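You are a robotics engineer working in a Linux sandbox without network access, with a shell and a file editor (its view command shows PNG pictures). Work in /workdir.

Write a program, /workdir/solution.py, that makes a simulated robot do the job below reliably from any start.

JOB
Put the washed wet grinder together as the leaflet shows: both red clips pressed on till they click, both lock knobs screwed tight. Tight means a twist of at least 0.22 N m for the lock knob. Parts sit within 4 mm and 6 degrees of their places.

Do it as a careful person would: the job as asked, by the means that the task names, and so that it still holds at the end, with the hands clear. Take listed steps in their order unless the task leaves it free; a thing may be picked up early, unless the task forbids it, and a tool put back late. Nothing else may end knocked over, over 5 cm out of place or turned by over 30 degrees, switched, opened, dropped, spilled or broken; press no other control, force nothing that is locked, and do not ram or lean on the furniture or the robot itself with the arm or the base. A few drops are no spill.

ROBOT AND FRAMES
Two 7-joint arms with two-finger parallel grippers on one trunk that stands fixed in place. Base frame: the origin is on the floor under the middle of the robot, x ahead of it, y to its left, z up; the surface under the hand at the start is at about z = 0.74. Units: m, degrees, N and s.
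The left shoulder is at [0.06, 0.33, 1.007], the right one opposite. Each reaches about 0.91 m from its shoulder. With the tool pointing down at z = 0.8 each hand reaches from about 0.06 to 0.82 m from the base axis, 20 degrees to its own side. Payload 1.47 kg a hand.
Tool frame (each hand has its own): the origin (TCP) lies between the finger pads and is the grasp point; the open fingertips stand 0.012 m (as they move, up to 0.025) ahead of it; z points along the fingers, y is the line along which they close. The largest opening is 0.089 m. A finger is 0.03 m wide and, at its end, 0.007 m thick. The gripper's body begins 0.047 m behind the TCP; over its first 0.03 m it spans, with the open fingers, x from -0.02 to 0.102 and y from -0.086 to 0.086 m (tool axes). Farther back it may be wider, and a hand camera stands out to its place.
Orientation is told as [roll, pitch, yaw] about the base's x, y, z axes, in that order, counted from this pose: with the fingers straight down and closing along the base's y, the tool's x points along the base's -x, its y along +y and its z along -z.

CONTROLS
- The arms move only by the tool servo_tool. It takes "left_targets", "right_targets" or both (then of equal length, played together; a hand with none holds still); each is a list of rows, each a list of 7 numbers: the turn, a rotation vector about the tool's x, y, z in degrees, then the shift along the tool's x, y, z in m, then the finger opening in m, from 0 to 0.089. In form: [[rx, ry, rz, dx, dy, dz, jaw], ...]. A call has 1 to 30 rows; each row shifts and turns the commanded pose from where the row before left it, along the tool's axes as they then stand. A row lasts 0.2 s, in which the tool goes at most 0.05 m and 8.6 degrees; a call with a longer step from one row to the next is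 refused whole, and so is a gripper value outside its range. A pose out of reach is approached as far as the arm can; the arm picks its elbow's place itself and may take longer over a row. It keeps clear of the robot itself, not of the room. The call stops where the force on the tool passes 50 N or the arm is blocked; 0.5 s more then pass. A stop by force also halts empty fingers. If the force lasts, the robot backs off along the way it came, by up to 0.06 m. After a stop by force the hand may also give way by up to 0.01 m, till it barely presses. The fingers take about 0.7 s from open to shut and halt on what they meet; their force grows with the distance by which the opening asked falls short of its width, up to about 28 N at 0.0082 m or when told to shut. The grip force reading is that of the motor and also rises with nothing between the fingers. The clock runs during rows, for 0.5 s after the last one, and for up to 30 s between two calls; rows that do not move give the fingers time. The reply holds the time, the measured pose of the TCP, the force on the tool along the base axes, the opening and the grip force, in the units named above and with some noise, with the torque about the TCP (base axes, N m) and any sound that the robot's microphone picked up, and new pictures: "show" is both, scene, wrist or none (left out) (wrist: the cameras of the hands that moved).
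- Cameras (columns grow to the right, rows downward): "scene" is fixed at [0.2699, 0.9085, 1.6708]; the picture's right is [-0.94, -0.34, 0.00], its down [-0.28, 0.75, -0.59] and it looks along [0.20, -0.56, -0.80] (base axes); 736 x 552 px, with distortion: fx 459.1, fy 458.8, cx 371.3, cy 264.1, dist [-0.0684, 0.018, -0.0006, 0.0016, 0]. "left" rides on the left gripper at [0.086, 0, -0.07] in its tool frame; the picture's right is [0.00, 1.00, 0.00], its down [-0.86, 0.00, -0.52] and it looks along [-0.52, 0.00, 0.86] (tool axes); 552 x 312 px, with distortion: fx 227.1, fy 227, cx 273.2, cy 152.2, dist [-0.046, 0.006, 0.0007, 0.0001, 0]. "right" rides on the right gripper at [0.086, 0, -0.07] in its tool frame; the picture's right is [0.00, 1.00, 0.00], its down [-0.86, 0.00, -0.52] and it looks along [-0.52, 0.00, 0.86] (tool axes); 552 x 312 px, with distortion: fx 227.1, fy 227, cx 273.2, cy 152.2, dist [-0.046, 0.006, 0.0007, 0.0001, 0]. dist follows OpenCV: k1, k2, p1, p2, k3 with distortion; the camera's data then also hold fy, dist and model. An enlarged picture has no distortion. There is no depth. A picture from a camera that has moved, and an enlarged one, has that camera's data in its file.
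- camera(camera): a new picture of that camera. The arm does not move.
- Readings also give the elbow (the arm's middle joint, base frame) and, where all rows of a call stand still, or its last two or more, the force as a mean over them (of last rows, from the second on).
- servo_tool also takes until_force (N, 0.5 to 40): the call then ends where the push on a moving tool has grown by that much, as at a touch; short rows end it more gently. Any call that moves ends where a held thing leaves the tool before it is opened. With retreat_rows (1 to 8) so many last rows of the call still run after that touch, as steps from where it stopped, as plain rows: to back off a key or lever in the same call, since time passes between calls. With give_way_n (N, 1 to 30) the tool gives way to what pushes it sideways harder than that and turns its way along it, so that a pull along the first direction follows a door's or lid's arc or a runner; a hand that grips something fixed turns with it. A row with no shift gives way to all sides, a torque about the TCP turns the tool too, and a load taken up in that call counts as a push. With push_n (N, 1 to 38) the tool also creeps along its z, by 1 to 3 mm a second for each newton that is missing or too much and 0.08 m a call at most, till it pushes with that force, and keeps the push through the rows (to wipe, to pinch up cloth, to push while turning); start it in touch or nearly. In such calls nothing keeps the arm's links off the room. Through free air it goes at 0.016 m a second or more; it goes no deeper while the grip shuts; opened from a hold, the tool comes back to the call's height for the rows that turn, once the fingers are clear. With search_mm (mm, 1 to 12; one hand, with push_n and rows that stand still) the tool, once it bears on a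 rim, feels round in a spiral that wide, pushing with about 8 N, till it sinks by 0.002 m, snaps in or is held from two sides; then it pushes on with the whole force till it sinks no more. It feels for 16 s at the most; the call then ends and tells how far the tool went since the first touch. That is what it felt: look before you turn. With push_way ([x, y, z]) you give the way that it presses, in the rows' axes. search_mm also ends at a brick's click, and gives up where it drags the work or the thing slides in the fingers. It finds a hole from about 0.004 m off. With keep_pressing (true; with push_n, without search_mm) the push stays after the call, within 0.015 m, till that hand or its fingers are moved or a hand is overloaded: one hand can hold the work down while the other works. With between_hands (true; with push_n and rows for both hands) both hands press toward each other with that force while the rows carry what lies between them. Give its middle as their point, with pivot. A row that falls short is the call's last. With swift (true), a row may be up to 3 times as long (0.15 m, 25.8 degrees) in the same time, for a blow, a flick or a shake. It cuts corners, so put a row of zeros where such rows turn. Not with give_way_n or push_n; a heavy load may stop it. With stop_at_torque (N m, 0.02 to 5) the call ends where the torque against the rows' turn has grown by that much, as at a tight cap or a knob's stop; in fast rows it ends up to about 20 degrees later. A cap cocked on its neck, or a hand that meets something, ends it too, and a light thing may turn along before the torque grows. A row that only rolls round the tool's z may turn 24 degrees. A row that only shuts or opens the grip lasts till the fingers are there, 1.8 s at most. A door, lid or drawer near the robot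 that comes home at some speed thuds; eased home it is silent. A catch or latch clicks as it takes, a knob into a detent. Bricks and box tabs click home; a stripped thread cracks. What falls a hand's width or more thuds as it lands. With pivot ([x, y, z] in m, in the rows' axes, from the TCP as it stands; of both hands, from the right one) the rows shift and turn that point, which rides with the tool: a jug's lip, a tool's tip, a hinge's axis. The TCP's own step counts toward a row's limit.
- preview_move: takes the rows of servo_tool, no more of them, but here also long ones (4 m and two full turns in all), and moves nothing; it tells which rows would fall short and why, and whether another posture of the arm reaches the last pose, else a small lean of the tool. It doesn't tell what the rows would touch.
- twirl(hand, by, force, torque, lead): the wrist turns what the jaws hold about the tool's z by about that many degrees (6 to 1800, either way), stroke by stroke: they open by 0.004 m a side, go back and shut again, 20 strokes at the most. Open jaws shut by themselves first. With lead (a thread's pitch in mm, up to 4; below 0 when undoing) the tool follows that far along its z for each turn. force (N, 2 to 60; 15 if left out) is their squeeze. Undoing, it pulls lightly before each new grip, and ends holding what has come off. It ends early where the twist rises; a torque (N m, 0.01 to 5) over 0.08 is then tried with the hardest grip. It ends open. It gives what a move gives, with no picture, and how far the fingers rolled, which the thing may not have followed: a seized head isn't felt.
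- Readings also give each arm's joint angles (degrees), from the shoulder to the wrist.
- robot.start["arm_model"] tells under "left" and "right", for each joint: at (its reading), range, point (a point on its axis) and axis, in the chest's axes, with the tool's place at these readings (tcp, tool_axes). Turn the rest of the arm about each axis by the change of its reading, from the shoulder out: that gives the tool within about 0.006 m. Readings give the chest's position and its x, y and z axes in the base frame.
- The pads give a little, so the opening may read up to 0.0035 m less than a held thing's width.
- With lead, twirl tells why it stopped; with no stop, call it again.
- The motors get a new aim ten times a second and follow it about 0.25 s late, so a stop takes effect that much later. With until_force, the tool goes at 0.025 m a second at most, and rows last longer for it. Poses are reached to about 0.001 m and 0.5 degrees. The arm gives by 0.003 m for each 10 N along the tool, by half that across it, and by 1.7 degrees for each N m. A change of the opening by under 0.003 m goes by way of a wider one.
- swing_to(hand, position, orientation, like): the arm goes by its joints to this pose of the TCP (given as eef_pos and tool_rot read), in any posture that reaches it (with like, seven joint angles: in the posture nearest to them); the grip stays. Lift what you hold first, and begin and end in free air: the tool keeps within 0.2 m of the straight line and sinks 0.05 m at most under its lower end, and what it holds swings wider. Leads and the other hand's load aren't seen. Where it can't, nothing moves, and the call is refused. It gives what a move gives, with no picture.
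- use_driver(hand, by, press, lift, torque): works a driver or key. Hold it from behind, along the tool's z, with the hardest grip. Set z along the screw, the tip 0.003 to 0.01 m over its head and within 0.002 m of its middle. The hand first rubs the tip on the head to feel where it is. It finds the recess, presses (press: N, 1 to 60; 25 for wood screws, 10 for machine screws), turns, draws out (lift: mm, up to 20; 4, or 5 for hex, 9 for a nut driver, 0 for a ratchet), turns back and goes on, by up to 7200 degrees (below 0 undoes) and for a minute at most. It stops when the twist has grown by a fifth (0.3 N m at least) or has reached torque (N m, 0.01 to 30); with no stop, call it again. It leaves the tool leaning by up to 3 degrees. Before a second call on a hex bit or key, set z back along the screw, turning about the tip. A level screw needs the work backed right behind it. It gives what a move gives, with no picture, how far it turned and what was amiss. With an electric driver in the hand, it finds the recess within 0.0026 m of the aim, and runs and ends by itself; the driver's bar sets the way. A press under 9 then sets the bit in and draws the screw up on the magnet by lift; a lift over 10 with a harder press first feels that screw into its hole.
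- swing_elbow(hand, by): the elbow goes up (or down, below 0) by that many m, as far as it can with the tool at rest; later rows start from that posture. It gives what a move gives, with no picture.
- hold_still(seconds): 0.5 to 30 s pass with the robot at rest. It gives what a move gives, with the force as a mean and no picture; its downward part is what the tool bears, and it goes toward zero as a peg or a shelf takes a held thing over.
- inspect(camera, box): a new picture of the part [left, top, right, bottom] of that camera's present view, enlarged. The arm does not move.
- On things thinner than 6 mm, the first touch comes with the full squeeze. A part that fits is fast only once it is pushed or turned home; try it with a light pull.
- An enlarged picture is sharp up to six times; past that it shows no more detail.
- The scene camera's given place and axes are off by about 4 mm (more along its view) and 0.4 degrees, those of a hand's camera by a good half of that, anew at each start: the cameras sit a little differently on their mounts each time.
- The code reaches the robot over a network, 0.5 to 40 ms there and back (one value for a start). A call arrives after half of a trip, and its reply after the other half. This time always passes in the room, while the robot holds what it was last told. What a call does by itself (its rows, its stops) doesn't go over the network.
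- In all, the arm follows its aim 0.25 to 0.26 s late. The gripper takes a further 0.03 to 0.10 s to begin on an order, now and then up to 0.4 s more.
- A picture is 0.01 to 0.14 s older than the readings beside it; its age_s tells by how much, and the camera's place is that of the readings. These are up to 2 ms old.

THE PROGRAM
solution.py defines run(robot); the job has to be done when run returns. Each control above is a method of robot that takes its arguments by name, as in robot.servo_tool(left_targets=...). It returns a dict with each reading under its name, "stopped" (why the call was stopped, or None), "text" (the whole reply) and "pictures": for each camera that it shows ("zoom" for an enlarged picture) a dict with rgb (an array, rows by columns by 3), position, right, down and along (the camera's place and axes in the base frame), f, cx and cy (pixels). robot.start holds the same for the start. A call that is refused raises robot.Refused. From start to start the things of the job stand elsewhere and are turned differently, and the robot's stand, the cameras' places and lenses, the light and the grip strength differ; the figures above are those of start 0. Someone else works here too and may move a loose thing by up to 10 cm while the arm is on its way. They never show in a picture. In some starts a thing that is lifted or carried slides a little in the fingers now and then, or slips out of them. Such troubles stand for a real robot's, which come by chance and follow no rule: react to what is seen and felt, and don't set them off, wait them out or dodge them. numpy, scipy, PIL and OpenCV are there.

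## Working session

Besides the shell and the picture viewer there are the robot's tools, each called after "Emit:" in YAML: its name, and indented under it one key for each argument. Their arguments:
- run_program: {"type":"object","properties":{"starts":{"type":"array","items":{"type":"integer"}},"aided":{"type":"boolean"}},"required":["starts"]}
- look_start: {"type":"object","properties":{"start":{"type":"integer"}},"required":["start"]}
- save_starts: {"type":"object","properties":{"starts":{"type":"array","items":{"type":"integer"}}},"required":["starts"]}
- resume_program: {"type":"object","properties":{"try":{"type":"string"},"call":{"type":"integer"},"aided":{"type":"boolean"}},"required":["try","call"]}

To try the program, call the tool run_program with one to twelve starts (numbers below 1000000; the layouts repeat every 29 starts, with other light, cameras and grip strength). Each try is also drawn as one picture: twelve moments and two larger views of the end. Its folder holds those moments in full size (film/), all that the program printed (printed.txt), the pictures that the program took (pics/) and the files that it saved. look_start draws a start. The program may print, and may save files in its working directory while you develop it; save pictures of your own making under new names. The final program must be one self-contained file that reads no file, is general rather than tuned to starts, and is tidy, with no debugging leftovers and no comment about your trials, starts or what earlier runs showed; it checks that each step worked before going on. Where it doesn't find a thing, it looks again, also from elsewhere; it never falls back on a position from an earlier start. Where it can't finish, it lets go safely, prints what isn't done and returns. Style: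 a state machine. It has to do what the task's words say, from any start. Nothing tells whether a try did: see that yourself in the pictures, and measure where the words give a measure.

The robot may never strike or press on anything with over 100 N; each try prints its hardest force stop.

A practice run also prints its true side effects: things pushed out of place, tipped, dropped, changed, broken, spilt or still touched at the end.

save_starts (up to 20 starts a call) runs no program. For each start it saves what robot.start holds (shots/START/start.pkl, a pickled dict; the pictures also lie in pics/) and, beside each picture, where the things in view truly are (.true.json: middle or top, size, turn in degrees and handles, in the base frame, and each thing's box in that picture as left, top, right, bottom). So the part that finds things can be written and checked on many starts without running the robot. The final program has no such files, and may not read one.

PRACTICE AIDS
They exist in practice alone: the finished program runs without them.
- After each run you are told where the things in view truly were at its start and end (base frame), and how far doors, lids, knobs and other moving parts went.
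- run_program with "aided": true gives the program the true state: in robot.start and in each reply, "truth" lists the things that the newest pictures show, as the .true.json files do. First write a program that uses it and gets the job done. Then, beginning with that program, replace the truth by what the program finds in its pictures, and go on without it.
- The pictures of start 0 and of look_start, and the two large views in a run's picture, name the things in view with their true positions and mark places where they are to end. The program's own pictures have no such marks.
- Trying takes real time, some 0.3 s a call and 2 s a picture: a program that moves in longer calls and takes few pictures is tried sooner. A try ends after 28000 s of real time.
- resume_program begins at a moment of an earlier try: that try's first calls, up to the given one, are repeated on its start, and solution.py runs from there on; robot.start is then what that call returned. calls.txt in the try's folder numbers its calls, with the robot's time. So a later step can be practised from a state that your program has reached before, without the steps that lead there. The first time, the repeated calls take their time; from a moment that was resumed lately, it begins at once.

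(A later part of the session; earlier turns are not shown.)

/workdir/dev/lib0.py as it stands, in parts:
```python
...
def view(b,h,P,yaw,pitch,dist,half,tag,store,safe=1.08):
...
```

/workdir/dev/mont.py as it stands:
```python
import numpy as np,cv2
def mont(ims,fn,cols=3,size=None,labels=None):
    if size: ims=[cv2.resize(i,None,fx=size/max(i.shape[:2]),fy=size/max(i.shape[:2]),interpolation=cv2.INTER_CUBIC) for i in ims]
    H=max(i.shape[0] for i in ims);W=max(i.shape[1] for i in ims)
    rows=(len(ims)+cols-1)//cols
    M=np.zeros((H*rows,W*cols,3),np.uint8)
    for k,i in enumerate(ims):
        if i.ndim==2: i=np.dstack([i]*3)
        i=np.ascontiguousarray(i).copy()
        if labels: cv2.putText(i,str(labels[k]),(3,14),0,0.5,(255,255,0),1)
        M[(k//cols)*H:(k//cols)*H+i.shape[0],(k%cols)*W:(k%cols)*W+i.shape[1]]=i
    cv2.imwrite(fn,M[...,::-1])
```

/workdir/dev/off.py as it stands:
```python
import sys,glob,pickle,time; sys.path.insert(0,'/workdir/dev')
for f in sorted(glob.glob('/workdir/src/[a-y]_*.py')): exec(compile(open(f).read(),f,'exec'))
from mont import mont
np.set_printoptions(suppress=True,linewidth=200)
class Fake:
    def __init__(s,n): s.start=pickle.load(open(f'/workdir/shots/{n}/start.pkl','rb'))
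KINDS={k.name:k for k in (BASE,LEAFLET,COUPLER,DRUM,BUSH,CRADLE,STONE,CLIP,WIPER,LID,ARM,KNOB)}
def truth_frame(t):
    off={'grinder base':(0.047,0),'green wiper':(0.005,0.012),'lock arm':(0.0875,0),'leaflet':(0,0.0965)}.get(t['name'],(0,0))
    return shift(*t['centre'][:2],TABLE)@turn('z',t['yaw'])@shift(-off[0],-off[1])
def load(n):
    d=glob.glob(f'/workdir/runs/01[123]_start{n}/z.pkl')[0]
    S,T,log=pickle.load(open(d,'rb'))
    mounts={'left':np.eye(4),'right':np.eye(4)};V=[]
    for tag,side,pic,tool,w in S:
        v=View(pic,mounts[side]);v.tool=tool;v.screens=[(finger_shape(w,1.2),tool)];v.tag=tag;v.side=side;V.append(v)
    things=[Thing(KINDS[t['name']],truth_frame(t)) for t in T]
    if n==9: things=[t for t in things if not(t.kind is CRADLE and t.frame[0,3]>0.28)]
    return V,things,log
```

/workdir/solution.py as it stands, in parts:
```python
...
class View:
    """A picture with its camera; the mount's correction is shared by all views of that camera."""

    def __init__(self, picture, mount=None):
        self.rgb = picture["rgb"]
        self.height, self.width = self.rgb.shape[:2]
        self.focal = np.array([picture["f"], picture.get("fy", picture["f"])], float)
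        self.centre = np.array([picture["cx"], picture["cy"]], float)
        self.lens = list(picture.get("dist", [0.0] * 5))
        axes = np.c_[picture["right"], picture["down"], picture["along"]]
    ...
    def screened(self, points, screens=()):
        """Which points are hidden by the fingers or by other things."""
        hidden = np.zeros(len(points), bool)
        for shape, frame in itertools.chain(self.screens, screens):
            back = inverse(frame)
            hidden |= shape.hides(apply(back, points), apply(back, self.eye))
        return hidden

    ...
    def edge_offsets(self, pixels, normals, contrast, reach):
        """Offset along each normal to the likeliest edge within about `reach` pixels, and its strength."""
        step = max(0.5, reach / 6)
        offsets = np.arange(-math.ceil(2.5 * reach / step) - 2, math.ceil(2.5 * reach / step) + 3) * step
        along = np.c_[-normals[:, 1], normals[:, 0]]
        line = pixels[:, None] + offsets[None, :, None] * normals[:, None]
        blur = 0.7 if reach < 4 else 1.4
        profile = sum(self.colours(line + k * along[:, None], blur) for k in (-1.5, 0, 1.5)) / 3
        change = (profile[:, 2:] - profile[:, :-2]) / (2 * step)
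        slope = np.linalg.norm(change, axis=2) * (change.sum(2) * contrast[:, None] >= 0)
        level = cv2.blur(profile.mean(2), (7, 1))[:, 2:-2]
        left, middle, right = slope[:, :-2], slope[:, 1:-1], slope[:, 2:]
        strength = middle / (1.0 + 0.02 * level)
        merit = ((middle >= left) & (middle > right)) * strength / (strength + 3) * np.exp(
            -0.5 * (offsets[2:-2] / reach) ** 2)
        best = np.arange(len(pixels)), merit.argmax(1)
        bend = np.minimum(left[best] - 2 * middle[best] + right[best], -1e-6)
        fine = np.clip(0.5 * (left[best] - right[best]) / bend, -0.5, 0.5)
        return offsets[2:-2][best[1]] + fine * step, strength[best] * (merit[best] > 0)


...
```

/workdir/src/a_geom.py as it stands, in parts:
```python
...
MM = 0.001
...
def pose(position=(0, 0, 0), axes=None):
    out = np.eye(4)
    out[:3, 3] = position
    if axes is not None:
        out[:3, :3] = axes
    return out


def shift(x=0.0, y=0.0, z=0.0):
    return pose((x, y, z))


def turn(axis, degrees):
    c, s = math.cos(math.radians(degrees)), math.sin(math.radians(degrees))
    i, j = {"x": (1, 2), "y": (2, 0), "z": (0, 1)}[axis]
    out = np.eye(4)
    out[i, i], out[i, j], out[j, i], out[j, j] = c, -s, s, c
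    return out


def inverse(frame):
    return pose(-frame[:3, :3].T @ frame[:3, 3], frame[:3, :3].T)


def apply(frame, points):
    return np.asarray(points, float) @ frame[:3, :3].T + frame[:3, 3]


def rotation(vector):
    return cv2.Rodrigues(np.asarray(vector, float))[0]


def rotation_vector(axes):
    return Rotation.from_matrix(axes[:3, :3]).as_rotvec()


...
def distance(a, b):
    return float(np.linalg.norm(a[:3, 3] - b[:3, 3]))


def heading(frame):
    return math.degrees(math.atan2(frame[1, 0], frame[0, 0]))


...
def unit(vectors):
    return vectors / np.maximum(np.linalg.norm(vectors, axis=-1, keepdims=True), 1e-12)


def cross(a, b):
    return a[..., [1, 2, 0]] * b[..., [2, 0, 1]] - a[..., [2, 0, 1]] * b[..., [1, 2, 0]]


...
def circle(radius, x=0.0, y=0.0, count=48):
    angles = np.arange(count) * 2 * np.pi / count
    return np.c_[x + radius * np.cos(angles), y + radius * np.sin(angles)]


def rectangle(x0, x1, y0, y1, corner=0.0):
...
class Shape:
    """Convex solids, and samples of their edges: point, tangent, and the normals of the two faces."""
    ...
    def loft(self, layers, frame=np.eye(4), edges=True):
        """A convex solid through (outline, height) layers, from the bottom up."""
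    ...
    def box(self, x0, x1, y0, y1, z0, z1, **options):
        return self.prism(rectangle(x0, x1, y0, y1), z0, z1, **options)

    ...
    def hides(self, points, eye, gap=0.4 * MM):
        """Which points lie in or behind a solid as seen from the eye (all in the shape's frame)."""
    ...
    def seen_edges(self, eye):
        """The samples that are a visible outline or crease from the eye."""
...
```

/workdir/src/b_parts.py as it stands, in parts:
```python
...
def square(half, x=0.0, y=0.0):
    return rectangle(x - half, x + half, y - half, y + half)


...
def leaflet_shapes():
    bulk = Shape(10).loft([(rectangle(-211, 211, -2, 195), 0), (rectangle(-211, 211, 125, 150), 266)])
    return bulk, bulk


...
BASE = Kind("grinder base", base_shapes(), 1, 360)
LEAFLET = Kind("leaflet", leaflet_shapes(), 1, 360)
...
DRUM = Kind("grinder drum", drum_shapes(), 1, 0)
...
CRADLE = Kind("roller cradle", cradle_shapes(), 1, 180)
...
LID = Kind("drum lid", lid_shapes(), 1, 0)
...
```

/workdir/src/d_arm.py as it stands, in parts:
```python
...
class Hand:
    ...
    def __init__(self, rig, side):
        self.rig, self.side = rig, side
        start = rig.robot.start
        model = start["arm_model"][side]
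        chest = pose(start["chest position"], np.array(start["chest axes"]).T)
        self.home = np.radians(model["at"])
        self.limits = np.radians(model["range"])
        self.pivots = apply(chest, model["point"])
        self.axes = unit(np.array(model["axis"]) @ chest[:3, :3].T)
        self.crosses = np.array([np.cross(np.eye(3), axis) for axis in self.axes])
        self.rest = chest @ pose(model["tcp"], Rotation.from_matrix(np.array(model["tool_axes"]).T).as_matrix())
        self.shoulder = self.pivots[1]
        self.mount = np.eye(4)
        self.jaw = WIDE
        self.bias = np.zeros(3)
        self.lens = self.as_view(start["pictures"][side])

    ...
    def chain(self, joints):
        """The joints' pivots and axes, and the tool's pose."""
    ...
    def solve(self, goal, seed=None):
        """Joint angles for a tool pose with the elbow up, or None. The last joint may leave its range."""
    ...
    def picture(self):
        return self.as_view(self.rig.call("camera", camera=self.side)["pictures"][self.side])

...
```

View /workdir/pics/a.png

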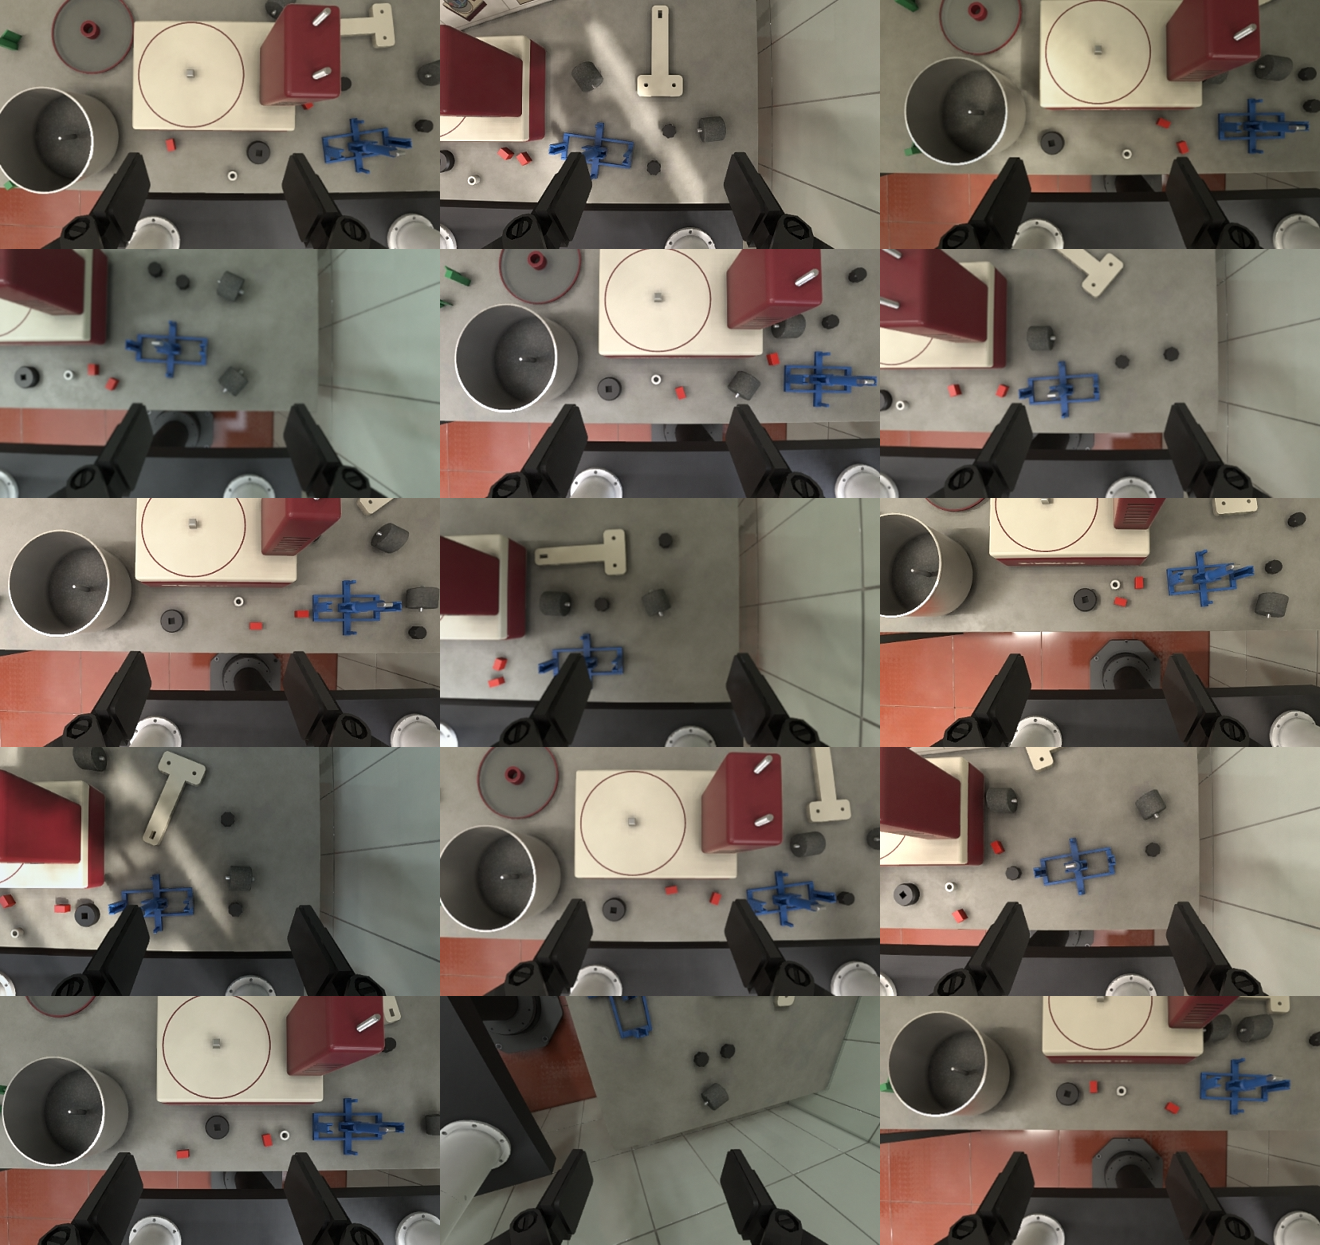

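```bash
cd /workdir; cat > src/c_vision.py <<'E'


# ---------------------------------------------------------------- pictures

class View:
    """A picture with its camera; the mount's correction is shared by all views of that camera."""

    def __init__(self, picture, mount):
        self.rgb = picture["rgb"]
        self.height, self.width = self.rgb.shape[:2]
        self.focal = np.array([picture["f"], picture.get("fy", picture["f"])], float)
        self.centre = np.array([picture["cx"], picture["cy"]], float)
        self.lens = list(picture.get("dist", [0.0] * 5))
        axes = np.c_[picture["right"], picture["down"], picture["along"]]
        self.stated = pose(picture["position"], Rotation.from_matrix(axes).as_matrix())
        self.mount = mount
        self.screens = []
        self.smoothed, self.fields = {}, {}

    @property
    def frame(self):
        return self.stated @ self.mount

    @property
    def eye(self):
        return self.frame[:3, 3]

    def pixel_size(self, point):
        return max(apply(inverse(self.frame), point)[2], 0.02) / self.focal[0]

    def pixels(self, local):
        flat = local[..., :2] / np.maximum(local[..., 2:], 1e-4)
        if any(self.lens):
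            k1, k2, p1, p2, k3 = self.lens
            x, y = flat[..., 0], flat[..., 1]
            r2 = np.minimum(x * x + y * y, 4.0)
            gain = 1 + r2 * (k1 + r2 * (k2 + r2 * k3))
            flat = np.stack([x * gain + 2 * p1 * x * y + p2 * (r2 + 2 * x * x),
                             y * gain + p1 * (r2 + 2 * y * y) + 2 * p2 * x * y], -1)
        return np.clip(flat * self.focal + self.centre, -9000, 9000)

    def project(self, points):
        return self.pixels(apply(inverse(self.frame), points))

    def inside(self, pixels, border=2.0):
        return ((pixels >= border) & (pixels <= [self.width - 1 - border, self.height - 1 - border])).all(-1)

    def screened(self, points, screens=()):
        """Which points are hidden by the fingers or by other things."""
        hidden = np.zeros(len(points), bool)
        for shape, frame in itertools.chain(self.screens, screens):
            back = inverse(frame)
            hidden |= shape.hides(apply(back, points), apply(back, self.eye))
        return hidden

    def silhouette(self, placed):
        """The pixels that (shape, frame) pairs cover."""
        mask = np.zeros((self.height, self.width), np.uint8)
        for shape, frame in placed:
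            for corners in shape.corners:
                local = apply(inverse(self.frame) @ frame, corners)
                if (local[:, 2] > 0.01).sum() > 2:
                    hull = cv2.convexHull(np.round(8 * self.pixels(local[local[:, 2] > 0.01])).astype(np.int32))
                    cv2.fillConvexPoly(mask, hull, 1, shift=3)
        return mask

    def image(self, blur):
        if blur not in self.smoothed:
            self.smoothed[blur] = cv2.GaussianBlur(self.rgb.astype(np.float32), (0, 0), blur)
        return self.smoothed[blur]

    def edge_field(self, scale):
        """The edges' directions (as doubled angles), spread over about `scale` pixels."""
        if scale not in self.fields:
            image = np.log(self.image(0.5 * scale) + 20)
            across, down = (cv2.Sobel(image, cv2.CV_32F, *order) * scale / 8 for order in ((1, 0), (0, 1)))
            field = np.dstack([(across ** 2 - down ** 2).mean(2), (2 * across * down).mean(2)])
            field /= np.linalg.norm(field, axis=2, keepdims=True) + 0.035 ** 2
            self.fields[scale] = cv2.GaussianBlur(field, (0, 0), 0.6 * scale)
        return self.fields[scale]

    def edge_offsets(self, pixels, normals, contrast, reach):
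        """Offset along each normal to the likeliest edge within about `reach` pixels, and its strength."""
        scale = 2 ** max(0, round(math.log2(reach / 3)))
        step = 0.5 * scale
        offsets = np.arange(-math.ceil(2.5 * reach / step) - 2, math.ceil(2.5 * reach / step) + 3) * step
        along = np.c_[-normals[:, 1], normals[:, 0]] * scale
        line = pixels[:, None] + offsets[None, :, None] * normals[:, None]
        profile = sum(lookup(self.image(0.7 * scale), line + k * along[:, None]) for k in (-1.5, 0, 1.5)) / 3
        change = profile[:, 2:] - profile[:, :-2]
        slope = np.linalg.norm(change, axis=2) * (change.sum(2) * contrast[:, None] >= 0)
        level = cv2.blur(profile.mean(2), (7, 1))[:, 2:-2]
        left, middle, right = slope[:, :-2], slope[:, 1:-1], slope[:, 2:]
        strength = middle / (1.0 + 0.02 * level)
        merit = ((middle >= left) & (middle > right)) * strength / (strength + 3) * np.exp(
            -0.5 * (offsets[2:-2] / reach) ** 2)
        best = np.arange(len(pixels)), merit.argmax(1)
        bend = np.minimum(left[best] - 2 * middle[best] + right[best], -1e-6)
        fine = np.clip(0.5 * (left[best] - right[best]) / bend, -0.5, 0.5)
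        return offsets[2:-2][best[1]] + fine * step, strength[best] * (merit[best] > 0)


def lookup(image, pixels, border=cv2.BORDER_REPLICATE):
    return cv2.remap(image, pixels.astype(np.float32), None, cv2.INTER_LINEAR, borderMode=border)


class Match:
    """The visible edges of a placed shape in one view."""

    def __init__(self, view, shape, frame, screens=()):
        self.view, self.shape = view, shape
        index = shape.seen_edges(apply(inverse(frame), view.eye))
        points = apply(frame, shape.point[index])
        keep = view.inside(view.project(points), 4)
        self.index = index[keep][~view.screened(points[keep], screens)]
        self.share = len(self.index) / max(len(index), 1)
        self.move(frame)

    def move(self, frame):
        self.points = apply(frame, self.shape.point[self.index])
        self.pixels = self.view.project(self.points)
        ahead = self.points + 0.2 * MM * self.shape.tangent[self.index] @ frame[:3, :3].T
        along = unit(self.view.project(ahead) - self.pixels)
        self.normals = np.c_[-along[:, 1], along[:, 0]]
        self.grain = self.view.pixel_size(self.points.mean(0) if len(self.index) else frame[:3, 3])

    def equations(self, reach):
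        """For each sample: the offset to the picture's edge, its weight, and how it follows a shift of the point."""
        reach = max(1.2, reach / self.grain)
        offset, strength = self.view.edge_offsets(self.pixels, self.normals, self.shape.contrast[self.index], reach)
        weight = np.clip((strength - 0.6) / 2.0, 0, 1) / (1 + (offset / (0.7 * reach)) ** 2) ** 2
        gradient = np.stack([((self.view.project(self.points + step) - self.pixels) * self.normals).sum(1)
                             for step in np.eye(3) * 1e-5], 1) / 1e-5
        return offset, weight / (0.7 ** 2 + (0.35 * MM / self.grain) ** 2), gradient

    def agreement(self, field, pixels):
        """How well the picture's edges run like the shape's, for samples at these pixels (rows of samples)."""
        x, y = self.normals.T
        return (lookup(field, pixels, cv2.BORDER_CONSTANT) * np.c_[x * x - y * y, 2 * x * y]).sum(-1)

    def quality(self):
        if len(self.index) < 8:
            return 0.0
        scale = 2 ** max(0, round(math.log2(0.5 * MM / self.grain)))
        return float(self.agreement(self.view.edge_field(scale), self.pixels[None]).mean())


def spread(x, y, z, about_x, about_y, about_z):
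    """How unsure a pose is: mm along and degrees about three axes."""
    return np.r_[np.array([x, y, z]) * MM, np.radians([about_x, about_y, about_z])] + 1e-7


def fit(shape, start, views, unsure, reach, screens=(), about=None, mount_unsure=None):
    """Move a shape from `start` till its edges lie on the pictures'; `unsure` is told in the frame `about`.

    With `mount_unsure`, the camera's mount is corrected along the way."""
    about = pose(start[:3, 3]) if about is None else about
    prior = 1 / np.r_[unsure, spread(0, 0, 0, 0, 0, 0) if mount_unsure is None else mount_unsure] ** 2
    mount, mount_start = views[0].mount, views[0].mount.copy()
    state, frame = np.zeros(12), start
    for count, width in enumerate(np.r_[np.geomspace(reach, 0.35 * MM, 8), 0.35 * MM]):
        if count % 3 == 0:
            matches = [match for view in views if len((match := Match(view, shape, frame, screens)).index) > 3]
        normal, pull = np.diag(prior), -prior * state
        for match in matches:
            match.move(frame)
            offset, weight, gradient = match.equations(width)
            rows = np.hstack([sign * np.c_[gradient @ at[:3, :3], cross(match.points - at[:3, 3], gradient) @ at[:3, :3]]
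                              for sign, at in ((1, about @ shift(*state[:3])), (-1, match.view.frame))])
            normal, pull = normal + rows.T @ (rows * weight[:, None]), pull + rows.T @ (weight * offset)
        state += np.linalg.solve(normal, pull)
        frame = about @ pose(state[:3], rotation(state[3:6])) @ inverse(about) @ start
        if mount_unsure is not None:
            mount[:] = mount_start @ pose(state[6:9], rotation(state[9:]))
    return frame


def sweep_edges(view, shape, frames, offsets, scale, covered=None, samples=60):
    """The best (agreement, frame) for each of the frames, when shifted by any of the offsets."""
    field = view.edge_field(scale) if covered is None else view.edge_field(scale) * (1 - covered)[..., None]
    found = []
    for frame in frames:
        match = Match(view, shape, frame)
        if len(match.index) < 8:
            continue
        match.index = match.index[np.linspace(0, len(match.index) - 1, min(samples, len(match.index))).astype(int)]
        match.move(frame)
        scores = np.concatenate([match.agreement(field, view.project(match.points + part[:, None])).mean(1)
                                 for part in np.array_split(offsets, 1 + len(offsets) // 4000)])
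        found.append((float(scores.max()), shift(*offsets[scores.argmax()]) @ frame))
    return sorted(found, key=lambda item: -item[0])


def grid(half, step):
    """Level offsets within a square."""
    line = np.arange(-math.ceil(half / step), math.ceil(half / step) + 1) * step
    return np.array([(x, y, 0.0) for x in line for y in line])
E
python3 - <<'E'
s=open('/workdir/src/b_parts.py').read()
s=s.replace('''    bulk = Shape(10).loft([(rectangle(-211, 211, -2, 195), 0), (rectangle(-211, 211, 125, 150), 266)])
    return bulk, bulk
''','''    look = Shape(10).box(-210, 210, 0, 0.5, 0, 297, frame=turn("x", -27))
    return look, Shape(10).loft([(rectangle(-211, 211, -2, 195), 0), (rectangle(-211, 211, 130, 150), 266)])
''')
open('/workdir/src/b_parts.py','w').write(s)
s=open('/workdir/src/d_arm.py').read()
open('/workdir/src/d_arm.py','w').write(s)
E
cat >> dev/off.py <<'E'
def draw(v,items,scale=1,screens=(),gamma=0.8):
    im=cv2.resize(v.rgb,None,fx=scale,fy=scale,interpolation=cv2.INTER_CUBIC)
    im=np.clip((im/255.)**gamma*255,0,255).astype(np.uint8)
    for shape,frame in items:
        m=Match(v,shape,frame,screens)
        for p in m.pixels: cv2.circle(im,tuple(np.round(((p+0.5)*scale-0.5)*16).astype(int).tolist()),10,(0,255,0),-1,cv2.LINE_AA,4)
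    return im
E
python3 - <<'E'
exec(open('/workdir/dev/off.py').read())
FLAT=spread(8,8,0,0,0,4)
res={}
for n in range(15):
    V,things,log=load(n)
    b=[t for t in things if t.kind is BASE][0];c=[t for t in things if t.kind is CRADLE][0]
    t0=time.time()
    L=[v for v in V if v.tag=='calL'];R=[v for v in V if v.tag=='calR']
    fb=fit(BASE.look,b.frame,L,FLAT,4*MM,mount_unsure=spread(3,3,3,.4,.4,.4))
    fc=fit(CRADLE.look,c.frame,R,FLAT,4*MM,mount_unsure=spread(3,3,3,.4,.4,.4))
    f=lambda M:np.r_[M[:3,3]*1e3,np.degrees(rotation_vector(M))].round(2)
    print(n,'L',f(L[0].mount),'base',((fb-b.frame)[:2,3]*1e3).round(1),round(heading(fb),2),'R',f(R[0].mount),((fc-c.frame)[:2,3]*1e3).round(1),round(time.time()-t0,1),[round(Match(v,BASE.look,fb).quality(),2) for v in L[:4]],[round(Match(v,CRADLE.look,fc).quality(),2) for v in R])
    res[n]=(L[0].mount,R[0].mount)
pickle.dump(res,open('dev/mounts.pkl','wb'))
E
```

```text
0 L [ 0.54 -0.8  -0.86 -0.31  0.24 -0.28] base [ 0.5 -0.5] -89.96 R [ 0.54  0.63 -1.43  0.3   0.44 -0.44] [0.3 0.8] 1.2 [0.84, 0.52, 0.85, 0.5] [0.69, 0.66, 0.67]
1 L [ 1.12 -1.91 -0.09  0.35  0.25  0.07] base [ 0.4 -0.6] -90.1 R [-0.12  1.03  0.06  0.32  0.05 -0.15] [0.5 0.4] 1.1 [0.8, 0.46, 0.82, 0.46] [0.7, 0.67, 0.66]
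2 L [ 0.03 -2.4   1.66 -0.03 -0.06  0.15] base [ 0.2 -2.3] -90.04 R [-1.24  0.55  1.58  0.3   0.07 -0.36] [-0.1 -0.2] 0.9 [0.82, 0.47, 0.82, 0.44] [0.66, 0.63, 0.63]
3 L [ 2.05 -1.81  0.27 -0.14  0.09 -0.24] base [ 1.  -1.7] -89.97 R [-1.05 -0.62 -1.6   0.24  0.23 -0.55] [ 0.5 -0.4] 1.1 [0.83, 0.47, 0.83, 0.49] [0.65, 0.61, 0.61]
4 L [ 0.76 -0.55  4.47  0.05  0.04 -0.05] base [ 0.8 -0.9] -89.98 R [ 1.64 -1.64 -0.19 -0.04 -0.25  0.5 ] [0.8 0.6] 1.1 [0.84, 0.45, 0.83, 0.51] [0.72, 0.67, 0.67]
5 L [-1.22 -0.25 -0.95  0.08  0.06  0.14] base [ 0.7 -0.1] -90.05 R [-0.61  0.46 -0.87  0.51  0.04 -0.11] [0.5 0.5] 1.1 [0.83, 0.5, 0.82, 0.47] [0.69, 0.65, 0.64]
6 L [-0.12 -0.8  -1.4  -0.1   0.26 -0.  ] base [-0.4 -1.9] -90.08 R [-0.92 -0.45  2.57 -0.03  0.34 -0.62] [0.  0.1] 1.1 [0.84, 0.46, 0.83, 0.38] [0.7, 0.66, 0.66]
7 L [ 2.54 -0.21 -0.92 -0.06  0.15  0.04] base [-0.8 -0.5] -90.08 R [-0.26 -0.5   2.28  0.28 -0.08  0.22] [-1.   0.1] 0.9 [0.83, 0.49, 0.78, 0.47] [0.68, 0.63, 0.63]
8 L [ 0.1  -2.02 -1.9  -0.07  0.31  0.19] base [-0.9 -0.4] -90.04 R [-2.83  0.28  1.17  0.05  0.49 -0.54] [-0.5 -0.2] 0.8 [0.84, 0.47, 0.84, 0.5] [0.71, 0.68, 0.66]
9 L [-2.34  0.9   0.76 -0.24 -0.02 -0.06] base [ 0.2 -2. ] -89.99 R [ 1.52 -1.78  1.44 -0.17 -0.29  0.07] [-0.8 -0.5] 0.8 [0.86, 0.54, 0.86, 0.58] [0.43, 0.48, 0.61]
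10 L [-0.63  0.3  -1.05 -0.1   0.1  -0.1 ] base [-0.6 -1.8] -90.05 R [ 3.54  3.07  1.43  1.02 -1.17 -0.36] [-0.5 -0.1] 1.0 [0.84, 0.47, 0.84, 0.51] [0.35, 0.55, 0.47]
11 L [ 2.26 -1.2  -0.53 -0.07 -0.06 -0.21] base [-0.5 -0.8] -89.93 R [-0.62 -0.08  4.15  0.13  0.18 -0.19] [-0.6 -0. ] 0.7 [0.84, 0.46, 0.84, 0.52] [0.7, 0.67, 0.67]
12 L [ 2.58 -0.86  7.02 -0.06  0.1   0.17] base [-1.2 -1.1] -90.02 R [ 3.06 -4.06 -4.73 -0.9  -0.46  2.26] [1.1 0.1] 0.7 [0.83, 0.52, 0.83, 0.5] [0.35, 0.51, 0.29]
13 L [ 0.37  1.76  0.11 -0.02  0.01 -0.08] base [-1.  -0.2] -89.96 R [-1.02 -0.67 -4.07  0.13  0.5  -0.76] [-1.   0.7] 0.8 [0.84, 0.48, 0.83, 0.45] [0.7, 0.67, 0.65]
14 L [-1.05 -1.75 -2.07  0.08 -0.08  0.06] base [-0.  -2.3] -90.0 R [ 0.07 -0.44 -4.05  0.48 -0.13  0.03] [ 0.  -0.3] 0.9 [0.84, 0.46, 0.84, 0.52] [0.69, 0.65, 0.65]
```

```bash
cd /workdir; cat >> dev/off.py <<'E'
def load_cal(n):
    V,things,log=load(n);M=pickle.load(open('/workdir/dev/mounts.pkl','rb'))[n]
    for v in V:
        if v.side=='left': v.mount[:]=M[0]
        elif n not in (9,10,12): v.mount[:]=M[1]
    return [v for v in V if v.tag=='survey'],things
E
python3 - <<'E'
exec(open('/workdir/dev/off.py').read())
import collections
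st=collections.defaultdict(list)
for n in range(15):
    V,things=load_cal(n)
    for v in V:
        for t in things:
            others=[(o.kind.bulk,o.frame) for o in things if o is not t and o.kind in (BASE,LEAFLET,DRUM,CRADLE)]
            m=Match(v,t.kind.look,t.frame,others)
            if m.share<0.85: continue
            f=fit(t.kind.look,t.frame,[v],spread(4,4,0,0,0,3),3*MM,others)
            q=Match(v,t.kind.look,f,others).quality()
            sil=v.silhouette([(t.kind.look if t.kind not in (DRUM,LID) else t.kind.bulk,f)])
            cov=v.silhouette(others+v.screens)
            k=lambda r:np.ones((2*r+1,2*r+1),np.uint8)
            inner=cv2.erode(sil,k(1))>cov;ring=(cv2.dilate(sil,k(9))>cv2.dilate(sil,k(3)))>cov
            if inner.sum()<4: continue
            a=np.log(np.median(v.rgb[inner],0)+8.)-np.log(np.median(v.rgb[ring],0)+8.)
            st[t.kind.name].append([q,a.mean(),a[0]-a[1],a[2]-a[1],distance(f,t.frame)*1e3])
for k,a in st.items():
    a=np.array(a);print(k,len(a));print('   ',' | '.join(str(np.percentile(a[:,i],[0,5,50,95,100]).round(2)) for i in range(5)))
E
```

```text
black coupler 34
    [0.54 0.77 0.81 0.84 0.84] | [-0.93 -0.9  -0.69 -0.36 -0.28] | [-0.1  -0.04 -0.01  0.    0.01] | [0.02 0.02 0.05 0.07 0.1 ] | [0.29 0.46 1.57 3.   4.39]
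white bush 42
    [0.1  0.6  0.7  0.85 0.87] | [-0.36 -0.28  0.09  0.37  0.46] | [-0.03 -0.02 -0.01  0.01  0.04] | [-0.03 -0.02  0.02  0.04  0.05] | [0.41 0.57 1.66 4.04 4.36]
roller cradle 27
    [0.4  0.44 0.52 0.63 0.65] | [-0.74 -0.67 -0.46 -0.31 -0.31] | [-0.47 -0.46 -0.38 -0.27 -0.25] | [0.37 0.37 0.46 0.48 0.49] | [0.15 0.45 1.45 3.01 3.11]
roller stone 56
    [0.3  0.37 0.54 0.76 0.78] | [-0.7  -0.52 -0.37 -0.23  0.02] | [-0.05 -0.04 -0.02 -0.01 -0.  ] | [-0.02 -0.01  0.02  0.04  0.05] | [0.17 0.72 1.89 3.27 5.13]
lock arm 32
    [0.7  0.72 0.8  0.87 0.87] | [0.37 0.39 0.46 0.5  0.55] | [0.   0.   0.02 0.03 0.03] | [-0.06 -0.05 -0.03 -0.02 -0.02] | [0.43 0.68 2.25 3.79 4.2 ]
red clip 80
    [0.31 0.53 0.64 0.73 0.76] | [-0.86 -0.67 -0.38 -0.14 -0.02] | [0.41 0.54 0.94 1.11 1.14] | [-0.09 -0.08 -0.02  0.03  0.06] | [0.23 0.38 1.46 2.98 7.13]
lock knob 71
    [0.31 0.63 0.75 0.8  0.84] | [-1.07 -0.91 -0.8  -0.55 -0.47] | [-0.04 -0.02 -0.    0.02  0.02] | [-0.01  0.    0.02  0.05  0.07] | [0.43 0.59 1.92 4.21 5.73]
grinder base 7
    [0.74 0.74 0.77 0.78 0.79] | [0.42 0.44 0.53 0.62 0.62] | [0.01 0.01 0.02 0.02 0.02] | [-0.04 -0.04 -0.03 -0.01 -0.  ] | [0.37 0.42 1.25 2.15 2.26]
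grinder drum 24
    [0.61 0.63 0.69 0.73 0.73] | [-0.8  -0.8  -0.68 -0.6  -0.53] | [-0.25 -0.2  -0.02  0.    0.  ] | [-0.   -0.    0.02  0.03  0.03] | [0.31 0.54 1.13 1.77 2.15]
green wiper 61
    [0.25 0.36 0.54 0.68 0.71] | [-1.17 -1.04 -0.57 -0.16 -0.14] | [-0.64 -0.61 -0.44 -0.32 -0.29] | [-0.41 -0.36 -0.27 -0.2  -0.16] | [0.09 0.37 1.48 2.87 3.57]
drum lid 37
    [0.75 0.76 0.83 0.86 0.86] | [-0.35 -0.34 -0.24  0.07  0.2 ] | [-0.04 -0.02 -0.01  0.    0.  ] | [-0.02 -0.01  0.02  0.05  0.06] | [0.24 0.43 1.2  2.65 2.99]
```

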